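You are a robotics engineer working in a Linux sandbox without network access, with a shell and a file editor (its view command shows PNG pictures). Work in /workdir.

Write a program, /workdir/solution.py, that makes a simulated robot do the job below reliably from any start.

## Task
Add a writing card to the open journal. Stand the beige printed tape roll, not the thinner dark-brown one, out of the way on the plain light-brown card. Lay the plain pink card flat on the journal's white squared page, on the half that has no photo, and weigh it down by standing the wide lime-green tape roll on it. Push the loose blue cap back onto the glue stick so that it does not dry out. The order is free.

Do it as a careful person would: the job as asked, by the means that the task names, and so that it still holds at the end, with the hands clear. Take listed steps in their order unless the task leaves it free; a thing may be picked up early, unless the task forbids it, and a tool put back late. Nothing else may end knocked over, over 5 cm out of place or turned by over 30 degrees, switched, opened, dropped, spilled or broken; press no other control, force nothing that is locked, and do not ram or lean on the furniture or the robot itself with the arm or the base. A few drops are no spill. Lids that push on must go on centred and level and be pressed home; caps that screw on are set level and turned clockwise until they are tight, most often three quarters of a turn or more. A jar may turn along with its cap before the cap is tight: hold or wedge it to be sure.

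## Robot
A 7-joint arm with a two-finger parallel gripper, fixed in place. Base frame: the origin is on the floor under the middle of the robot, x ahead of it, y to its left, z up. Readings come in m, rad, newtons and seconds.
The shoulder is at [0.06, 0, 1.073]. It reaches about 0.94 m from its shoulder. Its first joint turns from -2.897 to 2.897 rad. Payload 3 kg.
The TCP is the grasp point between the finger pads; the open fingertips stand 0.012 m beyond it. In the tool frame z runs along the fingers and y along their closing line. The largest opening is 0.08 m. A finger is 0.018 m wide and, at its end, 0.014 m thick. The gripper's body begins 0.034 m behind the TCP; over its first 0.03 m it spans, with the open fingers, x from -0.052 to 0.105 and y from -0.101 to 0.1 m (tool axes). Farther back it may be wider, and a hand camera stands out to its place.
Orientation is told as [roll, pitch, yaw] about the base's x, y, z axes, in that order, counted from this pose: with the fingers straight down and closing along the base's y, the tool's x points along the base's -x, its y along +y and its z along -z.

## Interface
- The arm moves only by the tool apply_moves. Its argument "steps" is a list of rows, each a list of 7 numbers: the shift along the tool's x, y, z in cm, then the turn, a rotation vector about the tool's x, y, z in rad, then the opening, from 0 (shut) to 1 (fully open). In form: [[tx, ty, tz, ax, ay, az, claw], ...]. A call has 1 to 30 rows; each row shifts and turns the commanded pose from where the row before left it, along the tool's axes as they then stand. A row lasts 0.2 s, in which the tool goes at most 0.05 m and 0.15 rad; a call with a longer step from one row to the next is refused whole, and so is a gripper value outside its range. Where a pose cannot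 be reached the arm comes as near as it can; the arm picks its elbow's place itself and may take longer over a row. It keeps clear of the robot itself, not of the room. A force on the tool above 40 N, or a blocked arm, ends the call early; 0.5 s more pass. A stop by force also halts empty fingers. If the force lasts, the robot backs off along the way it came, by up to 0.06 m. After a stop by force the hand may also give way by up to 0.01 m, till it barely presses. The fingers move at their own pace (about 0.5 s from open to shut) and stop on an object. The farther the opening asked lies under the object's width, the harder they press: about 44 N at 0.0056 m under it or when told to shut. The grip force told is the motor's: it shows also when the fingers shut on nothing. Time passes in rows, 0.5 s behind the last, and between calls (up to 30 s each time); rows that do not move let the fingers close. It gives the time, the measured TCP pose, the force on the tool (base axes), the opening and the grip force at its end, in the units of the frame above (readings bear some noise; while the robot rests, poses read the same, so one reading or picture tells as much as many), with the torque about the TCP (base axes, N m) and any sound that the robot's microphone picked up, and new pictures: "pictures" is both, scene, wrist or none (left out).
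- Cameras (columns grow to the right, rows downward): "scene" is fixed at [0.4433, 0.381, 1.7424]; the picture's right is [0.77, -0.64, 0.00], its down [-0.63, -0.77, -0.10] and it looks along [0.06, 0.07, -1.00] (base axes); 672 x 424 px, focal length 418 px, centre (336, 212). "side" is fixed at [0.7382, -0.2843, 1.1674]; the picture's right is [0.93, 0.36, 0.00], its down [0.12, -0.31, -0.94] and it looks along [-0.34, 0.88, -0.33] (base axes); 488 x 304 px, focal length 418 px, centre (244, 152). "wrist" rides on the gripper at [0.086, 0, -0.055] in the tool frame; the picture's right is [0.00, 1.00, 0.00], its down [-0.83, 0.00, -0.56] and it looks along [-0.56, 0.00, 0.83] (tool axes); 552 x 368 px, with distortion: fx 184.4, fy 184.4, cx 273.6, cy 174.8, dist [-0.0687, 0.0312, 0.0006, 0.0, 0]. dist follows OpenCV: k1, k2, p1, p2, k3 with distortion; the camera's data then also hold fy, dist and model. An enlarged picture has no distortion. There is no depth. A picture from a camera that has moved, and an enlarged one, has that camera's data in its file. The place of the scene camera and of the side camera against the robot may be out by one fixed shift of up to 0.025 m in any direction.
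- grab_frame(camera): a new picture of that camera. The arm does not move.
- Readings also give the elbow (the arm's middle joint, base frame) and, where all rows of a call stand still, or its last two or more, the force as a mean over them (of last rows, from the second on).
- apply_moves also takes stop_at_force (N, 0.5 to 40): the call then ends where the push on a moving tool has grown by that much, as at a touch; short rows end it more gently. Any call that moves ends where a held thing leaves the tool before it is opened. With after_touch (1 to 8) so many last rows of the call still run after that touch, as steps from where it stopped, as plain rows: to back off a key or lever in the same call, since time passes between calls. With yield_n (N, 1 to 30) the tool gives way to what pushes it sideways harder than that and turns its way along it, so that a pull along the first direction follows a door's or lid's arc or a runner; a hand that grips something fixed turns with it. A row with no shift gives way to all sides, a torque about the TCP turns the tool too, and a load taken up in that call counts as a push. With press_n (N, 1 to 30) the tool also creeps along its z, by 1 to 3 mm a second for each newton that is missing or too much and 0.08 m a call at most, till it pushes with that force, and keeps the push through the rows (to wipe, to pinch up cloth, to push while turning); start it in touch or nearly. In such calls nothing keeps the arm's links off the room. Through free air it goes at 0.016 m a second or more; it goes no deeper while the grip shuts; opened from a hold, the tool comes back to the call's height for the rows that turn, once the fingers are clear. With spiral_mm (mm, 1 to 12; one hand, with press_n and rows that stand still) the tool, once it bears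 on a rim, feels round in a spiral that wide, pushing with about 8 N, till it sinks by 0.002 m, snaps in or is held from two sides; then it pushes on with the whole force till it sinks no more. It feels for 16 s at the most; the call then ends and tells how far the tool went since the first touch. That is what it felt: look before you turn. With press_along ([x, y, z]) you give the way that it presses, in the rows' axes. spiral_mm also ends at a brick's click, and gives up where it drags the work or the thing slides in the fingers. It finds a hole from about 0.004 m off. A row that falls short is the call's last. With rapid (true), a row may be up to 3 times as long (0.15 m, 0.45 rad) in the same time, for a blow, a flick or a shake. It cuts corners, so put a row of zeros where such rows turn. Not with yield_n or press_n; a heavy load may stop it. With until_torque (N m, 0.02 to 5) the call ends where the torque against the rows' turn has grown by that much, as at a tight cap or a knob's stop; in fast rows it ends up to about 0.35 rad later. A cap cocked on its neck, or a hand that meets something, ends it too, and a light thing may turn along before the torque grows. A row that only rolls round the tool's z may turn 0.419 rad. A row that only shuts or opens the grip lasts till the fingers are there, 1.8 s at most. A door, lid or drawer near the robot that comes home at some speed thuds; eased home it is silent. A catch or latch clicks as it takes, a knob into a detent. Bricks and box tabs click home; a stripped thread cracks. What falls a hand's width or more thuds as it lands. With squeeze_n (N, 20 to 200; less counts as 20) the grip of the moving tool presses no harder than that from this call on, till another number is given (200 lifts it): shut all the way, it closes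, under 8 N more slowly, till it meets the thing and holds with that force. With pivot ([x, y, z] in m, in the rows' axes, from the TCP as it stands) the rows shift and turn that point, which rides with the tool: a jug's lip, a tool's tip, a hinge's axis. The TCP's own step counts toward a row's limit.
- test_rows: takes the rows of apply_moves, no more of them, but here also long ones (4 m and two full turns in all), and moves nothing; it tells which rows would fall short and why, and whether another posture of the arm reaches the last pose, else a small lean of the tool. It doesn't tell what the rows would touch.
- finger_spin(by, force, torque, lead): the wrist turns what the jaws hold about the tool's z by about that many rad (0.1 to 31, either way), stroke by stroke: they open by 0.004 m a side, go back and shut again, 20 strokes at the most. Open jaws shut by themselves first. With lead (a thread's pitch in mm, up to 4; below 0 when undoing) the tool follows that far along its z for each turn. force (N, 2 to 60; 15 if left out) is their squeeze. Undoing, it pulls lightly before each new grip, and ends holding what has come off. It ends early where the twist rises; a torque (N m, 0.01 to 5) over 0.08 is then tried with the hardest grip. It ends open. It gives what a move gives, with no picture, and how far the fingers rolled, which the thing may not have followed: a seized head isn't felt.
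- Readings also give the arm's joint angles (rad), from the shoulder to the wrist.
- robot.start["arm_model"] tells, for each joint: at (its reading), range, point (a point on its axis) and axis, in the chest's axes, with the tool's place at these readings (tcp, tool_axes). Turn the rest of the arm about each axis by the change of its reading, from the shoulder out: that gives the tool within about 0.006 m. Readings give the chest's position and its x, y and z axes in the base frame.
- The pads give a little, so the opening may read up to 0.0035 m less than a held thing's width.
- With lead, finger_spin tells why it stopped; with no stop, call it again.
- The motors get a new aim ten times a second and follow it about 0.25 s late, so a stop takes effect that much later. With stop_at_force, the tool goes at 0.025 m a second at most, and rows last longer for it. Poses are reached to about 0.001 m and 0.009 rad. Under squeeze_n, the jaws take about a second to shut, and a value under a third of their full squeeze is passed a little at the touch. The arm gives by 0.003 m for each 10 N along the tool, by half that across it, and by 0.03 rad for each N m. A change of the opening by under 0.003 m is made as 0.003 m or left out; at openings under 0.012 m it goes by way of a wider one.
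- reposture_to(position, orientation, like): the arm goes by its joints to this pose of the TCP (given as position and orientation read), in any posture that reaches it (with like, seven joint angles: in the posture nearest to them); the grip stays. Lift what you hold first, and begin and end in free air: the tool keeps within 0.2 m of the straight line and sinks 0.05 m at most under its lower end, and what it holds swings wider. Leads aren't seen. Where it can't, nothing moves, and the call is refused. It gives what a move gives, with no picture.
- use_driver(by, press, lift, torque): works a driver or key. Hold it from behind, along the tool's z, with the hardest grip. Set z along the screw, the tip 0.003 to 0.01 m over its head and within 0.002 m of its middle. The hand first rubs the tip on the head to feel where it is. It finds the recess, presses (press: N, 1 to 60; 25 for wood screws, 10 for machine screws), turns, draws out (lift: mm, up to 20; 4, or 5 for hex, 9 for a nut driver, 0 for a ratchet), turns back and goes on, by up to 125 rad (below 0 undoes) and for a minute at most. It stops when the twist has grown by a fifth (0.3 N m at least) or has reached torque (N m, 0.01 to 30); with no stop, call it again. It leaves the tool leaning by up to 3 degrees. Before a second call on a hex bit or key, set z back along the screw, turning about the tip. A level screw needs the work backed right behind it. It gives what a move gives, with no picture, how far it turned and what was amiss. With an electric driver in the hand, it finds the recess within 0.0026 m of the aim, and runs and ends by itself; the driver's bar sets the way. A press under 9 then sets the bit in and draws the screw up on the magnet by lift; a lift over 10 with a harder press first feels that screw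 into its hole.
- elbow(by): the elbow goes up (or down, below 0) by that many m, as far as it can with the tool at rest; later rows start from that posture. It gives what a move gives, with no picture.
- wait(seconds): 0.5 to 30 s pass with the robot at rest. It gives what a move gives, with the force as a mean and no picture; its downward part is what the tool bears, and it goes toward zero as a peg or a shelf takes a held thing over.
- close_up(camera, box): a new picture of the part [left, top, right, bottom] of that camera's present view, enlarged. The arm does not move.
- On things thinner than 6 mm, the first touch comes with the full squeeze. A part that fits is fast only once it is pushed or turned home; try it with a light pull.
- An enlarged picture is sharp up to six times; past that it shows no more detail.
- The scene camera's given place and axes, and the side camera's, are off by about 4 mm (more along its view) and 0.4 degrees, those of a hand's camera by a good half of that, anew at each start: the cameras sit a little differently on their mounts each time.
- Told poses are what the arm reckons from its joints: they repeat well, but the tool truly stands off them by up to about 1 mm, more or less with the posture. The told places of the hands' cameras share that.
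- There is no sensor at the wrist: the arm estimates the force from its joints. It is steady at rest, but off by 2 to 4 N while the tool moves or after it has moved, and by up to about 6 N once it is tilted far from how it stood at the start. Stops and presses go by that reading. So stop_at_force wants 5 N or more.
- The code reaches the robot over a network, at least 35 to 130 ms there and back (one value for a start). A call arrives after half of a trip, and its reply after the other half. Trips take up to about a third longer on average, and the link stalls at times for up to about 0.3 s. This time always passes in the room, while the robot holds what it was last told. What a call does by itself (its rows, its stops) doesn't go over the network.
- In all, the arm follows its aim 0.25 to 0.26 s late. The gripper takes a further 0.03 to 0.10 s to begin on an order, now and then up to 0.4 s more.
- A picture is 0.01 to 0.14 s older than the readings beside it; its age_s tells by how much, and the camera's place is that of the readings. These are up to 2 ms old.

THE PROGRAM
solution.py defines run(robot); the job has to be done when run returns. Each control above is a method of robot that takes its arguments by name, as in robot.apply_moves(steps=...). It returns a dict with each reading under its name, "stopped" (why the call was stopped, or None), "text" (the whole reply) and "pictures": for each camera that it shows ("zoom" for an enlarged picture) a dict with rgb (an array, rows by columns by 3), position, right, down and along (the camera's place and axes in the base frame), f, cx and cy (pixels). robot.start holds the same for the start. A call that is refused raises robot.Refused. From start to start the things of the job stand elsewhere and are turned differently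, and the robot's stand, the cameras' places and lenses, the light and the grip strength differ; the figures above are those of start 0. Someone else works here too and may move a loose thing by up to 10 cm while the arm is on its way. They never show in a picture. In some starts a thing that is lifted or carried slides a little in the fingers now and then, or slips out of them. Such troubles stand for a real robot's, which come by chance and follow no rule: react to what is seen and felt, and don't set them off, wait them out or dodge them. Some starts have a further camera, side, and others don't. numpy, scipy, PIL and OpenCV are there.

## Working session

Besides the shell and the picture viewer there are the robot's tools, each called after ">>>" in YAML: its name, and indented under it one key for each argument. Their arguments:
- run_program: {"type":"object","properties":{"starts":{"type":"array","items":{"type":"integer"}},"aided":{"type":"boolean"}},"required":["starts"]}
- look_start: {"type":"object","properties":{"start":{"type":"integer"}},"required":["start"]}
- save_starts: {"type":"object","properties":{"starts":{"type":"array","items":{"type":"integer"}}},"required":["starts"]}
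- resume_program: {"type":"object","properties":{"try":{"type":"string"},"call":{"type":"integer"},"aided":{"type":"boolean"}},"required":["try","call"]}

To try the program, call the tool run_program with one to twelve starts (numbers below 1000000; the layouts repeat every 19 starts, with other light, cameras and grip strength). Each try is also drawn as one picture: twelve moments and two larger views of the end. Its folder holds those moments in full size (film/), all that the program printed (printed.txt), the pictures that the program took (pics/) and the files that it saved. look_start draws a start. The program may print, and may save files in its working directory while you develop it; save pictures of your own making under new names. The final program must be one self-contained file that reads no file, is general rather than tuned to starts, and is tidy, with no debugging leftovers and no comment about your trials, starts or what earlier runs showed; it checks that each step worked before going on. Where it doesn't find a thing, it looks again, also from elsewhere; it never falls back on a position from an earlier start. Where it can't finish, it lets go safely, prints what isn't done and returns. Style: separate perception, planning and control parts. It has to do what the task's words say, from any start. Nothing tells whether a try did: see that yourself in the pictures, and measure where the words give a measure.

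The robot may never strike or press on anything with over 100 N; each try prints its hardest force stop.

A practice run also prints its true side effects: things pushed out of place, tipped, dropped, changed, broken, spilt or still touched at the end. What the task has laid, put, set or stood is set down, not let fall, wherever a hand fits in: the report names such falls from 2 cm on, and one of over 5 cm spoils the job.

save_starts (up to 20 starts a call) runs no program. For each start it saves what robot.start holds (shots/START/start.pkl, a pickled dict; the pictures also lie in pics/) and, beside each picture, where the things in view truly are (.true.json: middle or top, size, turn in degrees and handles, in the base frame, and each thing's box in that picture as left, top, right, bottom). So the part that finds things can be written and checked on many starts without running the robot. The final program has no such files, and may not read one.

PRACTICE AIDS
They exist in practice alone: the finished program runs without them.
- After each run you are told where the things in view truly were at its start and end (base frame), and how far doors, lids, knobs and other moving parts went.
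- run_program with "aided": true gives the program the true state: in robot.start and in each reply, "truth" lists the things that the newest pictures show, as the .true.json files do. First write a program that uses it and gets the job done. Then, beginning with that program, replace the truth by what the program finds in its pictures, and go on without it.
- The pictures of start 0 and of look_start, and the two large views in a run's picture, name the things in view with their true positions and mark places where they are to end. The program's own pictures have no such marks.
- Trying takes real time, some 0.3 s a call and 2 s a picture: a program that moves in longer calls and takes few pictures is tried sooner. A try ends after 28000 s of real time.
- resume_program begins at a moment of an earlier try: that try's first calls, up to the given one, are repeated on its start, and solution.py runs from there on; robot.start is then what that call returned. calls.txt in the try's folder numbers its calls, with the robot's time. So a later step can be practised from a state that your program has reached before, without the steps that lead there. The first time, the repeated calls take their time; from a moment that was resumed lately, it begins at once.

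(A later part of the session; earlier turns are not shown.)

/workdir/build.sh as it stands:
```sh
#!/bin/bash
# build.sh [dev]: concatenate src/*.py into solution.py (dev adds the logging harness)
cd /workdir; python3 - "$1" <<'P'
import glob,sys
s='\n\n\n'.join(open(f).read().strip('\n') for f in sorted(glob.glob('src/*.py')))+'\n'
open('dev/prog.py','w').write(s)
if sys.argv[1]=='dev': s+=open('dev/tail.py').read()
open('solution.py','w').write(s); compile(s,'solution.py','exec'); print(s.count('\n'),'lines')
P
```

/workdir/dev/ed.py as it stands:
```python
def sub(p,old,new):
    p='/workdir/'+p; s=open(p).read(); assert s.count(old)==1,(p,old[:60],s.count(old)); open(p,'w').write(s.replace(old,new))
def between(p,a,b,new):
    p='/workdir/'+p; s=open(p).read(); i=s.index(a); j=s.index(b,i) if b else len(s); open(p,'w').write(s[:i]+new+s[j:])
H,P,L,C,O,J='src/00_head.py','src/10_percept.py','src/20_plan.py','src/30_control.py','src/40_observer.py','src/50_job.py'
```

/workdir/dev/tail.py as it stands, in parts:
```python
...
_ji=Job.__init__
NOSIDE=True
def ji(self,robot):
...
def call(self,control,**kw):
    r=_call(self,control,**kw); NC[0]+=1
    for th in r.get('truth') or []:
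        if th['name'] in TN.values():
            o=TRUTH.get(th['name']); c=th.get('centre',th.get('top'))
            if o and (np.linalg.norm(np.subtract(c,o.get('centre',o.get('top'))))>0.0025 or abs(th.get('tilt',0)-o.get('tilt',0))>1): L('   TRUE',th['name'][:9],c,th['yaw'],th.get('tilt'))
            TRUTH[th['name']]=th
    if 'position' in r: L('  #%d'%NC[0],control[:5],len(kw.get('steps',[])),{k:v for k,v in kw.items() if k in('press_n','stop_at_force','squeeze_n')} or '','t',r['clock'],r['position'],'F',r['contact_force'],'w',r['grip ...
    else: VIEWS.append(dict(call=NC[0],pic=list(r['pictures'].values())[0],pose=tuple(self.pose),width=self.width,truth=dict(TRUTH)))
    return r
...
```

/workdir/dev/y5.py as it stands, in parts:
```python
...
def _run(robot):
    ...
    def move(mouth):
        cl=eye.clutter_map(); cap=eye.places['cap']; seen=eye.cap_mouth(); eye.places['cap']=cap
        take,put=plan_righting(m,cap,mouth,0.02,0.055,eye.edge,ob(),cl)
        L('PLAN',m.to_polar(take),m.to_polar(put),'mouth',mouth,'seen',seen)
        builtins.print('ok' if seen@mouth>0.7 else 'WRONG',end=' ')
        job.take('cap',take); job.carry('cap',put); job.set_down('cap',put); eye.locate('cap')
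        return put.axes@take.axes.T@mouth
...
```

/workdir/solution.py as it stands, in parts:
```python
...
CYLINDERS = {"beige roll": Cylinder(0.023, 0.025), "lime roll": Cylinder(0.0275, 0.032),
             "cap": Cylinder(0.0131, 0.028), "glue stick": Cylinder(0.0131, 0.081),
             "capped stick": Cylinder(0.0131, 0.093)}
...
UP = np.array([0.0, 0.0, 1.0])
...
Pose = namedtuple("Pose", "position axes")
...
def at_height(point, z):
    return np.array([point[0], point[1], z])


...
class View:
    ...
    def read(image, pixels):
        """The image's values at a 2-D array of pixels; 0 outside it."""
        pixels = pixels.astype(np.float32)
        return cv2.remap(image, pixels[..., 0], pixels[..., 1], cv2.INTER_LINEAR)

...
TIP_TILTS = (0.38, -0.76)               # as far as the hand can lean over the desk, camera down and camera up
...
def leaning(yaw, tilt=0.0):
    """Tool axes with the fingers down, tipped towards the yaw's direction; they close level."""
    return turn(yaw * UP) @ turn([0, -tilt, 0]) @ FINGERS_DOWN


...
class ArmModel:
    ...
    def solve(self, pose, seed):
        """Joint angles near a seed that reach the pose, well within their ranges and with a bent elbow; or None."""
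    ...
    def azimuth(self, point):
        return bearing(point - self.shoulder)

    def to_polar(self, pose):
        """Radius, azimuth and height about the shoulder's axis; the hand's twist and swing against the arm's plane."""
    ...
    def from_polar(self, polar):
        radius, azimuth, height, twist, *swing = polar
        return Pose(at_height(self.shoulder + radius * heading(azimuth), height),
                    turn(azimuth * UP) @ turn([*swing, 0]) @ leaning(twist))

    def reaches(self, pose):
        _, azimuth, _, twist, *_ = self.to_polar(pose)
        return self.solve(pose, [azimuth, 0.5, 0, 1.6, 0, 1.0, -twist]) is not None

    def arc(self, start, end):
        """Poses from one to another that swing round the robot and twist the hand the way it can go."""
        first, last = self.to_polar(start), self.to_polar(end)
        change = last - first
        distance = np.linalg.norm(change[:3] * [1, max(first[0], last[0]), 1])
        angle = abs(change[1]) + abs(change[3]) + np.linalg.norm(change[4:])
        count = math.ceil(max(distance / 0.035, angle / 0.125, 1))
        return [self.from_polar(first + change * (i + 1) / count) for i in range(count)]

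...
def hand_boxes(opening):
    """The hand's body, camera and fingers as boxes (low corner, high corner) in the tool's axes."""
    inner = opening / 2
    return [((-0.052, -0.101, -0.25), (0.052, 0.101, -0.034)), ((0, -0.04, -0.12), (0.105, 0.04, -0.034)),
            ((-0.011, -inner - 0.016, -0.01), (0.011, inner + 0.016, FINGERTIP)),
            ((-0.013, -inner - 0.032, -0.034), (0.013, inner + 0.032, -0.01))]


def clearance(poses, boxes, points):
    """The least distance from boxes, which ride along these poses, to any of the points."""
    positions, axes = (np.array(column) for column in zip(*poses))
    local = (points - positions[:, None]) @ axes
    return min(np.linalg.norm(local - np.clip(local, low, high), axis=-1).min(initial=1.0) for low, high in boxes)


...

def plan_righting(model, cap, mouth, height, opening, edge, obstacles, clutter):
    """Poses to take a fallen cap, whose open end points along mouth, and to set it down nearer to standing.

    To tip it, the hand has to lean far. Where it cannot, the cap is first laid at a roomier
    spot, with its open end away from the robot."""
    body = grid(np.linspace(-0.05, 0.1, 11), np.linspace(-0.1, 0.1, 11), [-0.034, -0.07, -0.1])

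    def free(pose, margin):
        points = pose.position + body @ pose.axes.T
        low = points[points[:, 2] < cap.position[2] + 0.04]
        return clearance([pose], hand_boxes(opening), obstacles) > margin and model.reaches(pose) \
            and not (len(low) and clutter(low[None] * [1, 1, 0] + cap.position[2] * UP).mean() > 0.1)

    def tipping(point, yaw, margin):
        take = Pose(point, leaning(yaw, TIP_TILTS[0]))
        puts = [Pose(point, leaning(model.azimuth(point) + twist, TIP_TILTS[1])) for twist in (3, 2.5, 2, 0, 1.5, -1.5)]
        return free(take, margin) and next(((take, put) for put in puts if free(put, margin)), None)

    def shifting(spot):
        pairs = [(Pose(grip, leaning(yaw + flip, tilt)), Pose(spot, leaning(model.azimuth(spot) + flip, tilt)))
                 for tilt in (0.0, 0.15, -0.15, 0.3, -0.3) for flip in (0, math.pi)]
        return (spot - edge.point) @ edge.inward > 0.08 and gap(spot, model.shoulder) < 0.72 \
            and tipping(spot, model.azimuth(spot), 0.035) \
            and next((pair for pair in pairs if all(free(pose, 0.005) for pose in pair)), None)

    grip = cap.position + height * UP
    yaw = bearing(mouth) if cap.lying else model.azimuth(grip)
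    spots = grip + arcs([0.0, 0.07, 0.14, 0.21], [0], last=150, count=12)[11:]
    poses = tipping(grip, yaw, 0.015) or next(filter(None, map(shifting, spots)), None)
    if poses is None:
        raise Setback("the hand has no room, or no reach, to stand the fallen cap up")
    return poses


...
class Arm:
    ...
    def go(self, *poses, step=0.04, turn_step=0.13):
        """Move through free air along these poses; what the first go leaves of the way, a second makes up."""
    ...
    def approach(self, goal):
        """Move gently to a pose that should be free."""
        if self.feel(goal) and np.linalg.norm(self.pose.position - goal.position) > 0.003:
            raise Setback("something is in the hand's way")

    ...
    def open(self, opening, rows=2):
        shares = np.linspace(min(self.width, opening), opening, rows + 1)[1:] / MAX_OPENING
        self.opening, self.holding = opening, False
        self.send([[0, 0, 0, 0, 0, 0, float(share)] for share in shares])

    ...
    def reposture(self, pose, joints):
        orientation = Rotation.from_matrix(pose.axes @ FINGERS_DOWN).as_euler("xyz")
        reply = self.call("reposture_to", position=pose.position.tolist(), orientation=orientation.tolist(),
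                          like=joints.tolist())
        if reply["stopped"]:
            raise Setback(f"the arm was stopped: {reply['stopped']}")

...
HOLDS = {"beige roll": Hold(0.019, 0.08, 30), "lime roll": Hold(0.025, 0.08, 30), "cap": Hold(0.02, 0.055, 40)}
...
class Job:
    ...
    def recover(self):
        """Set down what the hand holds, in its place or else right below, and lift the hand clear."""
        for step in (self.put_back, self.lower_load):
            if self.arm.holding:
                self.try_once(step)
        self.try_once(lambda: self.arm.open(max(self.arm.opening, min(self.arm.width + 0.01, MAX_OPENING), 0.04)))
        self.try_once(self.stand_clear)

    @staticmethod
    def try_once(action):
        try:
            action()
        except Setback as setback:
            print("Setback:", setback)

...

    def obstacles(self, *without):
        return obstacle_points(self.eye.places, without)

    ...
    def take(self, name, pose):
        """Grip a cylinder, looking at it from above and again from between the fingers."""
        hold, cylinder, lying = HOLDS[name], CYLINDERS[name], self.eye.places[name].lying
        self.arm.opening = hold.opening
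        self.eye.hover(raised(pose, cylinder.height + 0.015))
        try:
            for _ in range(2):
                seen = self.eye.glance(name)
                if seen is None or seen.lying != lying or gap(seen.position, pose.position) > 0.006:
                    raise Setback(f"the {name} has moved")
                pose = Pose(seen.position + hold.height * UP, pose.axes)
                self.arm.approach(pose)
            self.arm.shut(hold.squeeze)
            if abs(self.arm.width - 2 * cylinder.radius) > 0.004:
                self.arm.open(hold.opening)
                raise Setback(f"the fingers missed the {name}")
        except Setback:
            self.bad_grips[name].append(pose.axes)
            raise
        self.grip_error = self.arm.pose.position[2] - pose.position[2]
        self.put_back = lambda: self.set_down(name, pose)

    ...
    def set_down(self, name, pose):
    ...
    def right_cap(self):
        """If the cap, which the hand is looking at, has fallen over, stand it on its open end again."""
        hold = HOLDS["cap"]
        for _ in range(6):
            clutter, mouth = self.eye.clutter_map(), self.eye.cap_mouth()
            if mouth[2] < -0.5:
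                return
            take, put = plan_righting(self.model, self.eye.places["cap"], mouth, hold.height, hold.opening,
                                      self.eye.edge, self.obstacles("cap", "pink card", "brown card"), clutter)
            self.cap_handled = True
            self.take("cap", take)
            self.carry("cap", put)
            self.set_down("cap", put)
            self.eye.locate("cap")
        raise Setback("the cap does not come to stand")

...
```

```bash
cd /workdir && grep -n -E "PLAN|TRUE glue" runs/031_start222/log.txt | cut -c1-170 | head -24; grep -B12 -m1 "TRUE glue stic" runs/031_start222/log.txt | cut -c1-150; echo; tail -22 runs/031_start233/log.txt | cut -c1-170
```

```text
40:PLAN [ 0.707  -0.9161  0.7704  0.      0.     -0.    ] [ 0.7026 -1.1149  0.7704  0.      0.     -0.    ] mouth [-0. -0. -1.] seen [-0. -0. -1.]
50:   TRUE glue cap [0.49, -0.56, 0.795] -90.0 0
52:   TRUE glue cap [0.37, -0.632, 0.794] -101.0 0
56:   TRUE glue cap [0.37, -0.631, 0.782] -101.0 0
58:   TRUE glue cap [0.37, -0.631, 0.77] -101.0 0
60:   TRUE glue cap [0.37, -0.632, 0.764] -101.0 0
70:PLAN [ 0.7042 -1.1138  0.7704  0.     -0.     -0.38  ] [ 0.7042 -1.1138  0.7704  3.     -0.1073 -0.7524] mouth [-0. -0. -1.] seen [-0. -0. -1.]
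80:   TRUE glue cap [0.37, -0.631, 0.793] -101.0 0
82:   TRUE glue cap [0.373, -0.637, 0.798] 47.0 65
86:   TRUE glue stic [0.408, -0.424, 0.792] 107.0 6
87:   TRUE glue cap [0.373, -0.637, 0.785] 47.0 65
89:   TRUE glue stic [0.442, -0.434, 0.763] 74.0 90
90:   TRUE glue cap [0.373, -0.637, 0.773] 47.0 65
92:   TRUE glue cap [0.373, -0.637, 0.767] 47.0 65
94:   TRUE glue cap [0.374, -0.637, 0.763] 19.0 90
106:PLAN [ 0.7111 -1.1128  0.7704  3.0176  0.     -0.    ] [ 0.7111 -1.1128  0.7704  0.      0.     -0.    ]
116:   TRUE glue cap [0.375, -0.638, 0.792] 19.0 90
118:   TRUE glue cap [0.391, -0.692, 0.763] -9.0 90
  #51 SEE cap [ 0.3703 -0.6311  0.7504] 115.5 score 0.74  err [0.3 0.9]
  #52 apply 11 {'stop_at_force': 6} t 80.4 [0.3705, -0.6301, 0.7696] F [1.6, -0.3, -1.4] w 0.0554 
  #53 SEE cap [ 0.3702 -0.6309  0.7504] 115.5 score 0.74  err [0.2 1.1]
  #54 apply 1 {'stop_at_force': 6} t 82.3 [0.3702, -0.6315, 0.771] F [0.7, 0.7, -0.5] w 0.0554 
  #55 apply 3 {'squeeze_n': 40} t 83.7 [0.3703, -0.6312, 0.7707] F [2.5, -0.1, -0.1] w 0.0264 
carry cap
   TRUE glue cap [0.37, -0.631, 0.793] -101.0 0
  #56 apply 2  t 84.6 [0.37, -0.6305, 0.7997] F [1.1, 1.1, -0.2] w 0.0264 
   TRUE glue cap [0.373, -0.637, 0.798] 47.0 65
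  #57 apply 28  t 90.8 [0.3714, -0.6317, 0.8007] F [2.6, 1.5, -0.6] w 0.0264 
set_down cap
  #58 apply 1  t 91.5 [0.3697, -0.6315, 0.8008] F [2.4, 0.7, -0.8] w 0.0264 
   TRUE glue stic [0.408, -0.424, 0.792] 107.0 6

carry cap
   TRUE glue cap [0.61, 0.49, 0.794] 0.0 0
  #35 apply 3  t 52.2 [0.6117, 0.4887, 0.8005] F [-0.6, -0.2, -0.3] w 0.0264 
   TRUE glue cap [0.615, 0.494, 0.798] 149.0 65
  #36 apply 28  t 58.4 [0.6115, 0.4891, 0.8005] F [-0.7, -0.4, 1.8] w 0.026 
set_down cap
  #37 apply 1  t 59.1 [0.6114, 0.4894, 0.8004] F [-0.6, -0.6, 1.2] w 0.026 
   TRUE glue cap [0.615, 0.493, 0.785] 149.0 65
  #38 apply 3 {'stop_at_force': 6} t 60.3 [0.6119, 0.488, 0.7883] F [-2.5, -0.3, 2.0] w 0.026 
   TRUE glue cap [0.615, 0.493, 0.773] 149.0 65
  #39 apply 30 {'stop_at_force': 5} t 66.8 [0.6114, 0.4884, 0.7757] F [-0.7, -0.2, 2.0] w 0.026 
   TRUE glue cap [0.615, 0.492, 0.768] 149.0 65
  #40 apply 17 {'stop_at_force': 5} t 70.8 [0.6118, 0.4878, 0.7707] F [-1.8, -1.3, 4.9] w 0.026 
   TRUE glue cap [0.616, 0.492, 0.763] 121.0 90
  #41 apply 2  t 72.4 [0.6116, 0.4877, 0.7705] F [-0.8, -0.4, 0.8] w 0.0552 
  #42 apply 3  t 73.5 [0.6113, 0.4884, 0.8086] F [-1.0, -1.8, -0.6] w 0.0552 
locate cap
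  #43 apply 3  t 75.4 [0.6109, 0.4878, 0.8968] F [-0.6, -1.5, 0.9] w 0.0552 
  #44 apply 30  t 78.2 [0.6092, 0.4856, 0.898] F [-0.8, 1.1, 0.5] w 0.0552 
  #45 apply 1  t 79.0 [0.6094, 0.4854, 0.8982] F [-0.2, -0.8, 1.2] w 0.0552 
  #46 apply 18  t 79.7 [0.6091, 0.4854, 0.8979] F [-1.3, -0.1, 0.2] w 0.0552 
real 72.970938205719 cpu 2.50100154
```

```bash
cd /workdir && tail -5 runs/031_start233/calls.txt | cut -c1-600; ls runs/031_start233
```

```text
42 73.5 s apply_moves
43 75.4 s apply_moves
44 78.2 s apply_moves
45 79.0 s apply_moves
46 79.7 s apply_moves
calls.txt
film
film.png
log.txt
pics
printed.txt
solution.py
views.pkl
```

View /workdir/runs/031_start233/film.png

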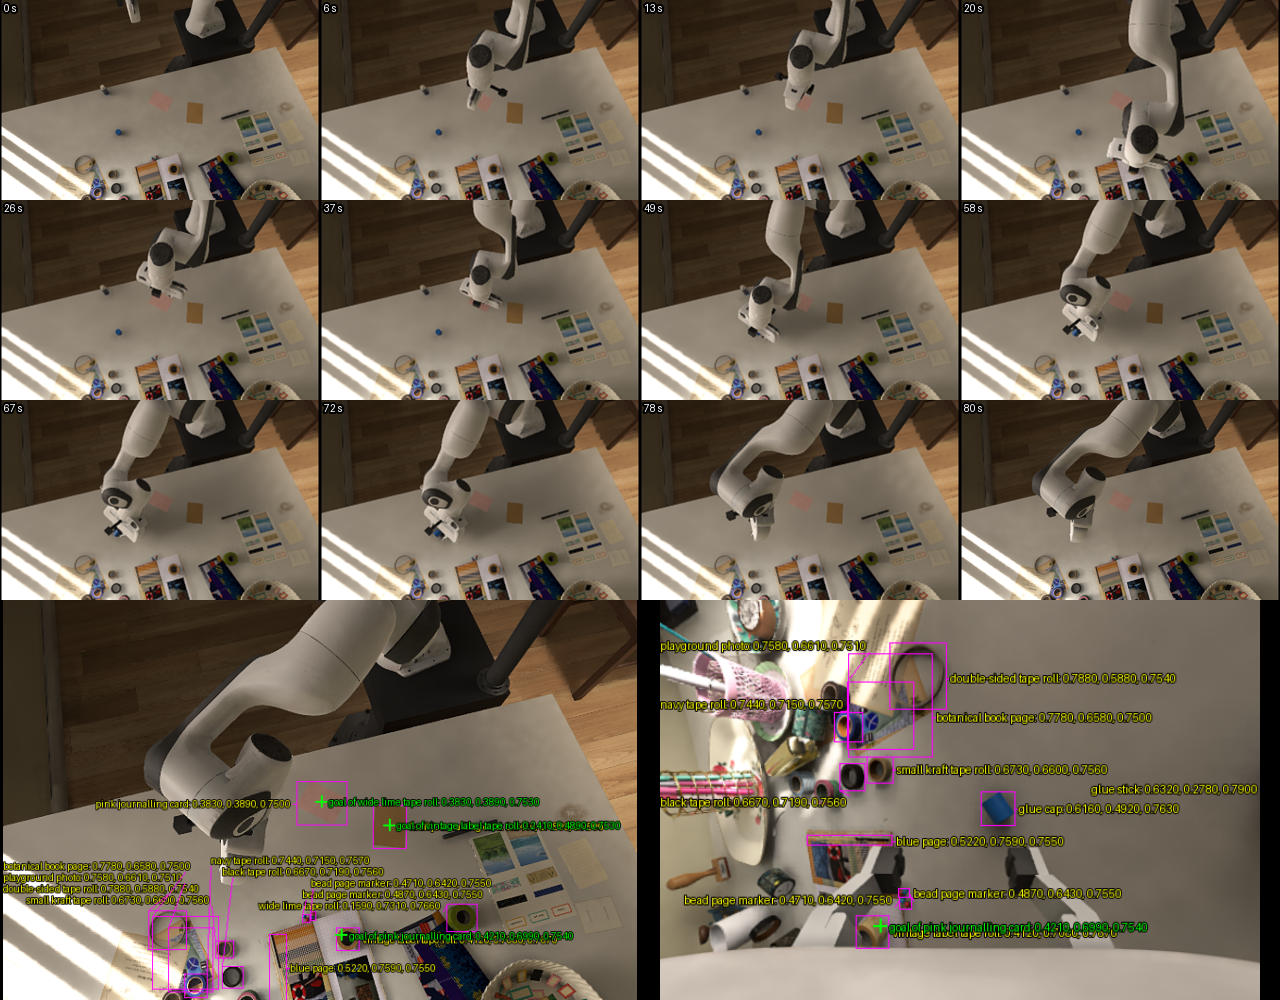

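```bash
cd /workdir && PYTHONPATH=dev python3 - <<'E'
from ed import *
sub(L,'''    """The hand's body, camera and fingers as boxes (low corner, high corner) in the tool's axes."""''',
      '''    """The hand's body, camera, fingers and wrist as boxes (low corner, high corner) in the tool's axes."""''')
sub(L,"(0.013, inner + 0.032, -0.01))]","(0.013, inner + 0.032, -0.01)),\n            ((-0.14, -0.14, -0.3), (0.14, 0.14, -0.145))]")
between(L,"    def reaches(self","    def arc(",'''    def plain_posture(self, pose):
        """Joint angles that reach the pose with the elbow up and the wrist as straight as may be; or None."""
        _, azimuth, _, twist, *_ = self.to_polar(pose)
        return self.solve(pose, [azimuth, 0.5, 0, 1.6, 0, 1.0, -twist])

    def reaches(self, pose):
        return self.plain_posture(pose) is not None

''')
sub(L,"def plan_righting(model, cap, mouth, height, opening, edge, obstacles, clutter):","def plan_righting(model, cap, mouth, hold, edge, obstacles, clutter):")
sub(L,"return clearance([pose], hand_boxes(opening), obstacles) > margin","return clearance([pose], hand_boxes(hold.opening), obstacles) > margin")
sub(L,'''        puts = [Pose(point, leaning(model.azimuth(point) + twist, TIP_TILTS[1])) for twist in (3, 2.5, 2, 0, 1.5, -1.5)]
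''','''        puts = [Pose(at_height(point, cap.position[2] + hold.height), leaning(model.azimuth(point) + twist, TIP_TILTS[1]))
                for twist in (2.5, 2, 3, 1.5, -1.5, 0)]
''')
sub(L,"grip = cap.position + height * UP","grip = cap.position + (hold.height - 0.003 * cap.lying) * UP")
sub(J,'''        hold, cylinder, lying = HOLDS[name], CYLINDERS[name], self.eye.places[name].lying
''','''        hold, cylinder, known = HOLDS[name], CYLINDERS[name], self.eye.places[name]
''')
sub(J,"seen.lying != lying or","seen.lying != known.lying or")
sub(J,'''                pose = Pose(seen.position + hold.height * UP, pose.axes)
                self.arm.approach(pose)''','''                pose = Pose(at_height(seen.position, pose.position[2]), pose.axes)
                self.arm.approach(pose)''')
sub(J,'''        hold = HOLDS["cap"]
        for _ in range(6):''','''        for _ in range(6):''')
sub(J,'''mouth, hold.height, hold.opening,
                                      self.eye.edge, self.obstacles(''','''mouth, HOLDS["cap"], self.eye.edge,
                                      self.obstacles(''')
sub(J,'''            self.set_down("cap", put)
''','''            self.set_down("cap", put)
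            self.straighten()
''')
sub(J,'''        self.try_once(self.stand_clear)

''','''        self.try_once(self.stand_clear)
        self.try_once(self.straighten)

''')
sub(J,"    def obstacles(self",'''    def straighten(self):
        """If the arm has wound itself up, lift the hand well clear and bring the arm into a plain posture."""
        joints, pose = self.arm.reading["joint angles"], self.arm.pose
        if abs(joints[2]) + abs(joints[4]) > 1.0:
            self.try_once(lambda: self.arm.go(Pose(at_height(pose.position, self.eye.desk + 0.25), pose.axes)))
            plain = self.model.from_polar([0.55, self.model.azimuth(pose.position), self.eye.desk + 0.28, 0, 0, 0])
            self.arm.reposture(plain, self.model.plain_posture(plain))

    def obstacles(self''')
sub('dev/tail.py',"'w',r['grip_width'],","'w',r['grip_width'],'q%.1f,%.1f'%(r['joint angles'][2],r['joint angles'][4]),")
s=open('dev/y5.py').read().replace("0.02,0.055,","HOLDS['cap'],").replace("job.set_down('cap',put); eye","job.set_down('cap',put); job.straighten(); eye")
open('dev/y5.py','w').write(s)
E
./build.sh dev; (cat solution.py | sed 's/^NOSIDE=True/NOSIDE=False/'; cat dev/y5.py) > s.tmp && mv s.tmp solution.py
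```

```text
1746 lines
```

>>> run_program:
  starts: [221,222,233,234]
  aided: true

```text
start 221: the program ran to its end; ended at 280 s after 160 calls; force stops 0; side effects: none; picture: runs/032_start221/film.png
truly, at the start (base frame, m): vintage label tape roll middle [0.4, 0.698, 0.767], turned -172.0 degrees; kraft journalling card middle [0.258, 0.447, 0.75], turned -95.0 degrees; pink journalling card middle [0.352, 0.417, 0.75], turned 179.0 degrees; squared page lower half top [0.421, 0.699, 0.754], turned 2.0 degrees; wide lime tape roll middle [0.159, 0.731, 0.766], turned 157.0 degrees; glue stick middle [0.53, 0.357, 0.79], turned 154.0 degrees; glue cap middle [0.61, 0.49, 0.764], turned 0.0 degrees; bead page marker middle [0.471, 0.642, 0.755], turned to 0.4 degrees (shut -100.0, open 100.0); bead page marker middle [0.487, 0.643, 0.755], turned to 0.4 degrees (shut -100.0, open 100.0); pen cap middle [0.11, 0.549, 0.756], turned 2.0 degrees; black journal pen middle [0.056, 0.547, 0.755], turned 2.0 degrees
truly, at the end (base frame, m): vintage label tape roll middle [0.4, 0.698, 0.767], turned -172.0 degrees; kraft journalling card middle [0.258, 0.447, 0.75], turned -95.0 degrees; pink journalling card middle [0.352, 0.417, 0.75], turned 179.0 degrees; squared page lower half top [0.421, 0.699, 0.754], turned 2.0 degrees; wide lime tape roll middle [0.159, 0.731, 0.766], turned 157.0 degrees; glue stick middle [0.53, 0.357, 0.79], turned 154.0 degrees; glue cap middle [0.334, 0.558, 0.764], turned -10.0 degrees; bead page marker middle [0.471, 0.642, 0.755], turned to 0.4 degrees (shut -100.0, open 100.0); bead page marker middle [0.487, 0.643, 0.755], turned to 0.4 degrees (shut -100.0, open 100.0); squared page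 middle [0.421, 0.755, 0.754], turned to 180.0 degrees (shut 0.0, open 180.0); journal front cover middle [0.42, 0.755, 0.752], turned to 180.0 degrees (shut 0.0, open 180.0); pen cap middle [0.11, 0.549, 0.756], turned 2.0 degrees; bedroom photo middle [0.417, 0.801, 0.755], turned 0.0 degrees; navy paper sleeve middle [0.244, 0.803, 0.752], turned 9.0 degrees; checked page middle [0.518, 0.758, 0.757], turned to -0.0 degrees (shut 0.0, open 180.0); tea-stained page middle [0.52, 0.758, 0.756], turned to -0.0 degrees (shut 0.0, open 180.0)
truly, parts that move: bead page marker turns from -100 (shut) to 100 (open) degrees: 0.4 at the start, 0.4 to 0.4 on the way, 0.4 at the end; bead page marker turns from -100 (shut) to 100 (open) degrees: 0.4 at the start, 0.4 to 0.4 on the way, 0.4 at the end; squared page turns from 0 (shut) to 180 (open) degrees: 180 at the start, 180 to 180 on the way, 180 at the end; journal front cover turns from 0 (shut) to 180 (open) degrees: 180 at the start, 180 to 180 on the way, 180 at the end; checked page turns from 0 (shut) to 180 (open) degrees: -0 at the start, -0 to -0 on the way, -0 at the end; tea-stained page turns from 0 (shut) to 180 (open) degrees: -0 at the start, -0 to -0 on the way, -0 at the end; blue page turns from 0 (shut) to 180 (open) degrees: -0 at the start, -0 to -0 on the way, -0 at the end
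ok [-0. -0. -1.] False; ok [-0. -0. -1.] False; ok [ 0.9  0.3 -0. ] True; ok [-0.4 -0.9  0. ] True; ok [ 0.5  0.9 -0. ] True; ok [-0. -0. -1.] False; [-0. -0. -1.]

start 222: the program ran to its end; ended at 45 s after 28 calls; force stops 0; side effects: none; picture: runs/032_start222/film.png
truly, at the start (base frame, m): vintage label tape roll middle [0.689, -0.349, 0.767], turned 79.0 degrees; kraft journalling card middle [0.44, -0.197, 0.75], turned 116.0 degrees; pink journalling card middle [0.314, -0.337, 0.75], turned 58.0 degrees; squared page lower half top [0.699, -0.371, 0.754], turned -88.0 degrees; wide lime tape roll middle [0.731, -0.109, 0.766], turned 67.0 degrees; glue stick middle [0.404, -0.423, 0.79], turned 107.0 degrees; pen cap middle [0.549, -0.06, 0.756], turned -88.0 degrees; bead page marker middle [0.642, -0.421, 0.755], turned to 0.4 degrees (shut -100.0, open 100.0); glue cap middle [0.49, -0.56, 0.764], turned -90.0 degrees; bead page marker middle [0.643, -0.438, 0.755], turned to 0.4 degrees (shut -100.0, open 100.0); black journal pen middle [0.547, -0.006, 0.755], turned -88.0 degrees
truly, at the end (base frame, m): vintage label tape roll middle [0.689, -0.349, 0.767], turned 79.0 degrees; kraft journalling card middle [0.44, -0.197, 0.75], turned 116.0 degrees; pink journalling card middle [0.314, -0.337, 0.75], turned 58.0 degrees; squared page lower half top [0.699, -0.371, 0.754], turned -88.0 degrees; wide lime tape roll middle [0.731, -0.109, 0.766], turned 67.0 degrees; glue stick middle [0.404, -0.423, 0.79], turned 107.0 degrees; glue cap middle [0.49, -0.56, 0.764], turned -90.0 degrees; small kraft tape roll middle [0.66, -0.623, 0.756], turned -168.0 degrees; bead page marker middle [0.643, -0.438, 0.755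], turned to 0.4 degrees (shut -100.0, open 100.0); bead page marker middle [0.642, -0.421, 0.755], turned to 0.4 degrees (shut -100.0, open 100.0); double-sided tape roll middle [0.588, -0.738, 0.754], turned 177.0 degrees; playground photo middle [0.661, -0.708, 0.751], its own corners [[0.599, -0.681, 0.751], [0.613, -0.756, 0.751], [0.723, -0.735, 0.751], [0.709, -0.66, 0.751]], 100% lying open; black tape roll middle [0.719, -0.617, 0.756], turned 145.0 degrees; botanical book page middle [0.658, -0.728, 0.75], its own corners [[0.57, -0.69, 0.75], [0.605, -0.808, 0.75], [0.747, -0.766, 0.75], [0.712, -0.648, 0.75]], 100% lying open; tea-stained page middle [0.758, -0.47, 0.756], turned to -0.0 degrees (shut 0.0, open 180.0); blue page middle [0.758, -0.472, 0.755], turned to -0.0 degrees (shut 0.0, open 180.0)
truly, parts that move: bead page marker turns from -100 (shut) to 100 (open) degrees: 0.4 at the start, 0.4 to 0.4 on the way, 0.4 at the end; bead page marker turns from -100 (shut) to 100 (open) degrees: 0.4 at the start, 0.4 to 0.4 on the way, 0.4 at the end; squared page turns from 0 (shut) to 180 (open) degrees: 180 at the start, 180 to 180 on the way, 180 at the end; journal front cover turns from 0 (shut) to 180 (open) degrees: 180 at the start, 180 to 180 on the way, 180 at the end; checked page turns from 0 (shut) to 180 (open) degrees: -0 at the start, -0 to -0 on the way, -0 at the end; tea-stained page turns from 0 (shut) to 180 (open) degrees: -0 at the start, -0 to -0 on the way, -0 at the end; blue page turns from 0 (shut) to 180 (open) degrees: -0 at the start, -0 to -0 on the way, -0 at the end
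SB the hand has no room, or no reach, to stand the fallen cap up

start 233: the program ran to its end; ended at 149 s after 84 calls; force stops 0; side effects: glue stick/cap tipped; picture: runs/032_start233/film.png
truly, at the start (base frame, m): vintage label tape roll middle [0.412, 0.708, 0.767], turned -35.0 degrees; kraft journalling card middle [0.241, 0.489, 0.75], turned -21.0 degrees; pink journalling card middle [0.383, 0.389, 0.75], turned 48.0 degrees; squared page lower half top [0.421, 0.699, 0.754], turned 2.0 degrees; wide lime tape roll middle [0.159, 0.731, 0.766], turned 157.0 degrees; glue stick middle [0.632, 0.278, 0.79], turned -156.0 degrees
truly, at the end (base frame, m): vintage label tape roll middle [0.412, 0.708, 0.767], turned -35.0 degrees; kraft journalling card middle [0.241, 0.489, 0.75], turned -21.0 degrees; pink journalling card middle [0.322, 0.335, 0.75], turned 48.0 degrees; squared page lower half top [0.421, 0.699, 0.754], turned 2.0 degrees; wide lime tape roll middle [0.159, 0.731, 0.766], turned 157.0 degrees; glue stick middle [0.632, 0.278, 0.79], turned -156.0 degrees; glue cap middle [0.548, 0.437, 0.763], turned 7.0 degrees; bead page marker middle [0.487, 0.643, 0.755], turned to 0.4 degrees (shut -100.0, open 100.0); bead page marker middle [0.471, 0.642, 0.755], turned to 0.4 degrees (shut -100.0, open 100.0); small kraft tape roll middle [0.673, 0.66, 0.756], turned -78.0 degrees; black tape roll middle [0.667, 0.719, 0.756], turned -125.0 degrees; double-sided tape roll middle [0.788, 0.588, 0.754], turned -93.0 degrees; tea-stained page middle [0.52, 0.758, 0.756], turned to -0.0 degrees (shut 0.0, open 180.0); blue page middle [0.522, 0.759, 0.755], turned to -0.0 degrees (shut 0.0, open 180.0); checked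 page middle [0.518, 0.758, 0.757], turned to -0.0 degrees (shut 0.0, open 180.0); journal middle [0.524, 0.759, 0.752], turned 2.0 degrees
truly, parts that move: bead page marker turns from -100 (shut) to 100 (open) degrees: 0.4 at the start, 0.4 to 0.4 on the way, 0.4 at the end; bead page marker turns from -100 (shut) to 100 (open) degrees: 0.4 at the start, 0.4 to 0.4 on the way, 0.4 at the end; squared page turns from 0 (shut) to 180 (open) degrees: 180 at the start, 180 to 180 on the way, 180 at the end; journal front cover turns from 0 (shut) to 180 (open) degrees: 180 at the start, 180 to 180 on the way, 180 at the end; checked page turns from 0 (shut) to 180 (open) degrees: -0 at the start, -0 to -0 on the way, -0 at the end; tea-stained page turns from 0 (shut) to 180 (open) degrees: -0 at the start, -0 to -0 on the way, -0 at the end; blue page turns from 0 (shut) to 180 (open) degrees: -0 at the start, -0 to -0 on the way, -0 at the end
ok [ 1.   0.1 -0. ] True; ok [-0.7 -0.7  0. ] True; ok SB it slipped out of the fingers

start 234: the program ran to its end; ended at 62 s after 38 calls; force stops 1, the hardest at 40 N; side effects: none; picture: runs/032_start234/film.png
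truly, at the start (base frame, m): vintage label tape roll middle [0.671, -0.399, 0.767], turned -7.0 degrees; kraft journalling card middle [0.431, -0.242, 0.75], turned 106.0 degrees; pink journalling card middle [0.32, -0.307, 0.75], turned 177.0 degrees; squared page lower half top [0.649, -0.421, 0.754], turned -88.0 degrees; wide lime tape roll middle [0.681, -0.159, 0.766], turned 67.0 degrees; glue stick middle [0.296, -0.636, 0.79], turned -10.0 degrees; pen cap middle [0.499, -0.11, 0.756], turned -88.0 degrees; black journal pen middle [0.497, -0.056, 0.755], turned -88.0 degrees; meadow sticker photo middle [0.566, -0.027, 0.751], turned -90.0 degrees; floral washi strip middle [0.642, -0.03, 0.751], turned -89.0 degrees; beach sticker photo middle [0.566, 0.057, 0.751], turned -90.0 degrees; sticker liner board middle [0.63, 0.015, 0.751], turned -90.0 degrees; star washi strip middle [0.678, -0.03, 0.751], turned -91.0 degrees; navy paper sleeve middle [0.753, -0.244, 0.752], turned -81.0 degrees; long ochre card middle [0.757, -0.205, 0.75], turned -72.0 degrees
truly, at the end (base frame, m): vintage label tape roll middle [0.671, -0.399, 0.767], turned -7.0 degrees; kraft journalling card middle [0.431, -0.242, 0.75], turned 106.0 degrees; pink journalling card middle [0.293, -0.245, 0.75], turned 176.0 degrees; squared page lower half top [0.649, -0.421, 0.754], turned -88.0 degrees; wide lime tape roll middle [0.681, -0.159, 0.766], turned 67.0 degrees; glue stick middle [0.296, -0.636, 0.79], turned -10.0 degrees; glue cap middle [0.438, -0.611, 0.764], turned -89.0 degrees; small kraft tape roll middle [0.61, -0.673, 0.756], turned -168.0 degrees; double-sided tape roll middle [0.538, -0.788, 0.754], turned 177.0 degrees; playground photo middle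 [0.611, -0.758, 0.751], its own corners [[0.549, -0.731, 0.751], [0.563, -0.806, 0.751], [0.673, -0.785, 0.751], [0.659, -0.71, 0.751]], 100% lying open; black tape roll middle [0.669, -0.667, 0.756], turned 145.0 degrees; botanical book page middle [0.608, -0.778, 0.75], its own corners [[0.52, -0.74, 0.75], [0.555, -0.858, 0.75], [0.697, -0.816, 0.75], [0.662, -0.698, 0.75]], 100% lying open; navy tape roll middle [0.665, -0.744, 0.757], turned -74.0 degrees; journal middle [0.708, -0.524, 0.752], turned -88.0 degrees; blue page middle [0.708, -0.522, 0.755], turned to -0.0 degrees (shut 0.0, open 180.0); tea-stained page middle [0.708, -0.52, 0.756], turned to -0.0 degrees (shut 0.0, open 180.0)
truly, parts that move: squared page turns from 0 (shut) to 180 (open) degrees: 180 at the start, 180 to 180 on the way, 180 at the end; journal front cover turns from 0 (shut) to 180 (open) degrees: 180 at the start, 180 to 180 on the way, 180 at the end; checked page turns from 0 (shut) to 180 (open) degrees: -0 at the start, -0 to -0 on the way, -0 at the end; tea-stained page turns from 0 (shut) to 180 (open) degrees: -0 at the start, -0 to -0 on the way, -0 at the end; blue page turns from 0 (shut) to 180 (open) degrees: -0 at the start, -0 to -0 on the way, -0 at the end; bead page marker turns from -100 (shut) to 100 (open) degrees: 0.4 at the start, 0.4 to 0.4 on the way, 0.4 at the end; bead page marker turns from -100 (shut) to 100 (open) degrees: 0.4 at the start, 0.4 to 0.4 on the way, 0.4 at the end
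ok SB the fingers missed the cap
```

```bash
cd /workdir && ./build.sh && wc -l solution.py src/*.py && cat runs/032_start234/log.txt | head -80
```

```text
1677 lines
  1677 solution.py
   108 src/00_head.py
   462 src/10_percept.py
   368 src/20_plan.py
   142 src/30_control.py
   192 src/40_observer.py
   397 src/50_job.py
  3346 total
calibrate_camera pink card
locate pink card
  #1 apply 7  t 2.2 [0.3213, -0.3101, 0.8994] F [0.3, 0.2, -0.5] w 0.08 q-0.6,-0.1 
  #2 SEE pink card [ 0.3202 -0.3071  0.75  ] 86.8 score 1.00  err [ 0.2 -0.1]
  #3 apply 13  t 5.6 [0.3208, -0.3074, 0.8907] F [0.8, -0.7, 0.2] w 0.08 q-0.5,-0.1 
  #4 SEE pink card [ 0.3206 -0.3078  0.75  ] 86.7 score 1.00  err [ 0.6 -0.8]
  #5 apply 13  t 8.9 [0.3204, -0.3072, 0.8898] F [0.0, 1.2, -0.2] w 0.08 q-0.6,-0.1 
  #6 SEE pink card [ 0.3199 -0.3072  0.75  ] 86.8 score 1.00  err [-0.1 -0.2]
  #7 apply 13  t 12.3 [0.3202, -0.3073, 0.8898] F [-0.1, 1.0, 0.5] w 0.08 q-0.7,-0.1 
  #8 SEE pink card [ 0.3193 -0.3075  0.75  ] 86.8 score 1.00  err [-0.7 -0.5]
  -> (array([-0.    , -0.0004,  0.    ]), np.float64(0.7484083631982182))
locate brown card
  #9 apply 16  t 16.7 [0.4358, -0.245, 0.8984] F [0.2, 0.0, -0.8] w 0.08 q-0.5,0.0 
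  #10 SEE brown card [ 0.4312 -0.2425  0.7484] 15.6 score 1.00  err [ 0.2 -0.5]
locate page
  #11 apply 9  t 19.8 [0.6574, -0.4292, 0.8976] F [1.5, -0.4, 0.4] w 0.08 q-0.4,0.3 
  #12 SEE page [ 0.6481 -0.4218  0.7484] 2.3 score 0.53  err [-0.9 -0.8]
locate glue stick
  #13 apply 12  t 23.0 [0.3287, -0.5853, 0.899] F [1.3, 0.0, 0.5] w 0.08 q-0.6,0.4 
  #14 SEE glue stick None r 0.035 []
  #15 SEE glue stick [ 0.2956 -0.6376  0.7484] 92.0 score 0.69  err [-0.4 -1.6]
  #16 apply 2  t 24.3 [0.2824, -0.5999, 0.8982] F [1.1, 0.7, 0.3] w 0.08 q-0.6,0.5 
  #17 SEE glue stick [ 0.2961 -0.6374  0.7484] 111.2 score 0.93  err [ 0.1 -1.4]
locate pink card
  #18 apply 10  t 27.0 [0.3198, -0.308, 0.8979] F [0.5, 0.0, 0.4] w 0.08 q-0.7,-0.2 
  #19 SEE pink card [ 0.32   -0.3077  0.7484] 86.8 score 1.00  err [ 0.  -0.7]
  #20 apply 1  t 28.4 [0.3198, -0.3083, 0.898] F [0.9, 0.2, 0.4] w 0.0305 q-0.7,-0.2 
   TRUE pink jour [0.298, -0.254, 0.75] 176.0 0
  #21 apply 3  t 29.8 [0.3203, -0.3071, 0.8115] F [0.2, 0.8, 0.1] w 0.0305 q-0.5,0.4 
   TRUE pink jour [0.293, -0.245, 0.75] 176.0 0
  #22 apply 10 {'stop_at_force': 6} t 32.4 [0.3194, -0.308, 0.7728] F [0.8, -0.2, -0.2] w 0.0305 q-0.4,0.6 
  #23 apply 30 {'stop_at_force': 5} t 38.1 [0.319, -0.3083, 0.7634] F [-3.5, 4.4, 16.5] w 0.0305 q-0.3,0.7 stopped in row 26: the force on the tool changed by as much as was asked; the commanded pose now lie
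  #24 apply 30 {'stop_at_force': 5} t 39.9 [0.319, -0.3083, 0.7634] F [0.6, 0.9, -0.1] w 0.0305 q-0.3,0.7 stopped in row 6: the force on the tool changed by as much as was asked; the commanded pose now lies
correct_height
  -> (array([-0.    , -0.0004, -0.0025]), np.float64(0.7509))
  #25 apply 8  t 42.0 [0.3183, -0.3083, 0.9036] F [0.2, 0.2, 1.4] w 0.0305 q-0.7,-0.2 
locate cap
  #26 apply 10  t 44.9 [0.4378, -0.6143, 0.8995] F [-0.1, 1.3, -0.4] w 0.0305 q-0.6,0.5 
  #27 SEE cap [ 0.4399 -0.6111  0.7509] 124.2 score 0.70  err [-0.1 -1.1]
  #28 SEE cap [ 0.4399 -0.6109  0.7509] 124.2 score 0.70  err [-0.1 -0.9]
  bore False up
  #30 SEE cap [ 0.4399 -0.6109  0.7509] 124.8 score 0.73  err [-0.1 -0.9]
  bore False (np.float64(-0.0), np.float64(-0.0), np.float64(-1.0))
PLAN [ 0.7197 -1.0148  0.7709  0.     -0.     -0.38  ] [ 0.7197 -1.0148  0.7709  2.5    -0.4548 -0.6089] mouth [-0. -0. -1.] seen [-0. -0. -1.]
take cap
  #31 apply 4  t 54.7 [0.4399, -0.6111, 0.8779] F [0.4, -0.2, -0.7] w 0.0555 q-0.5,0.7 
  #32 apply 2  t 55.7 [0.4409, -0.6112, 0.8137] F [0.0, 0.7, -1.0] w 0.0555 q-0.4,0.8 
  #33 SEE cap [ 0.4397 -0.6108  0.7509] 124.2 score 0.70  err [-0.3 -0.8]
  #34 apply 11 {'stop_at_force': 6} t 58.6 [0.4389, -0.6104, 0.77] F [-0.1, 1.5, -1.3] w 0.0555 q-0.3,0.8 
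  #35 SEE cap [ 0.4401 -0.6111  0.7509] 124.2 score 0.70  err [ 0.1 -1.1]
  #36 apply 1 {'stop_at_force': 6} t 59.5 [0.4397, -0.6121, 0.771] F [0.3, -0.1, -0.3] w 0.0555 q-0.3,0.8 
  #37 apply 3 {'squeeze_n': 40} t 60.5 [0.4398, -0.6113, 0.7718] F [0.7, 0.6, 0.4] w 0.0361 q-0.3,0.8 stopped in row 1: the force on the tool passed its limit at 40 N (the readings are from after the st
  #38 apply 2  t 61.7 [0.4393, -0.612, 0.7712] F [1.0, -0.2, -1.3] w 0.0552 q-0.3,0.8 
real 62.887903690338135 cpu 10.549941649
```

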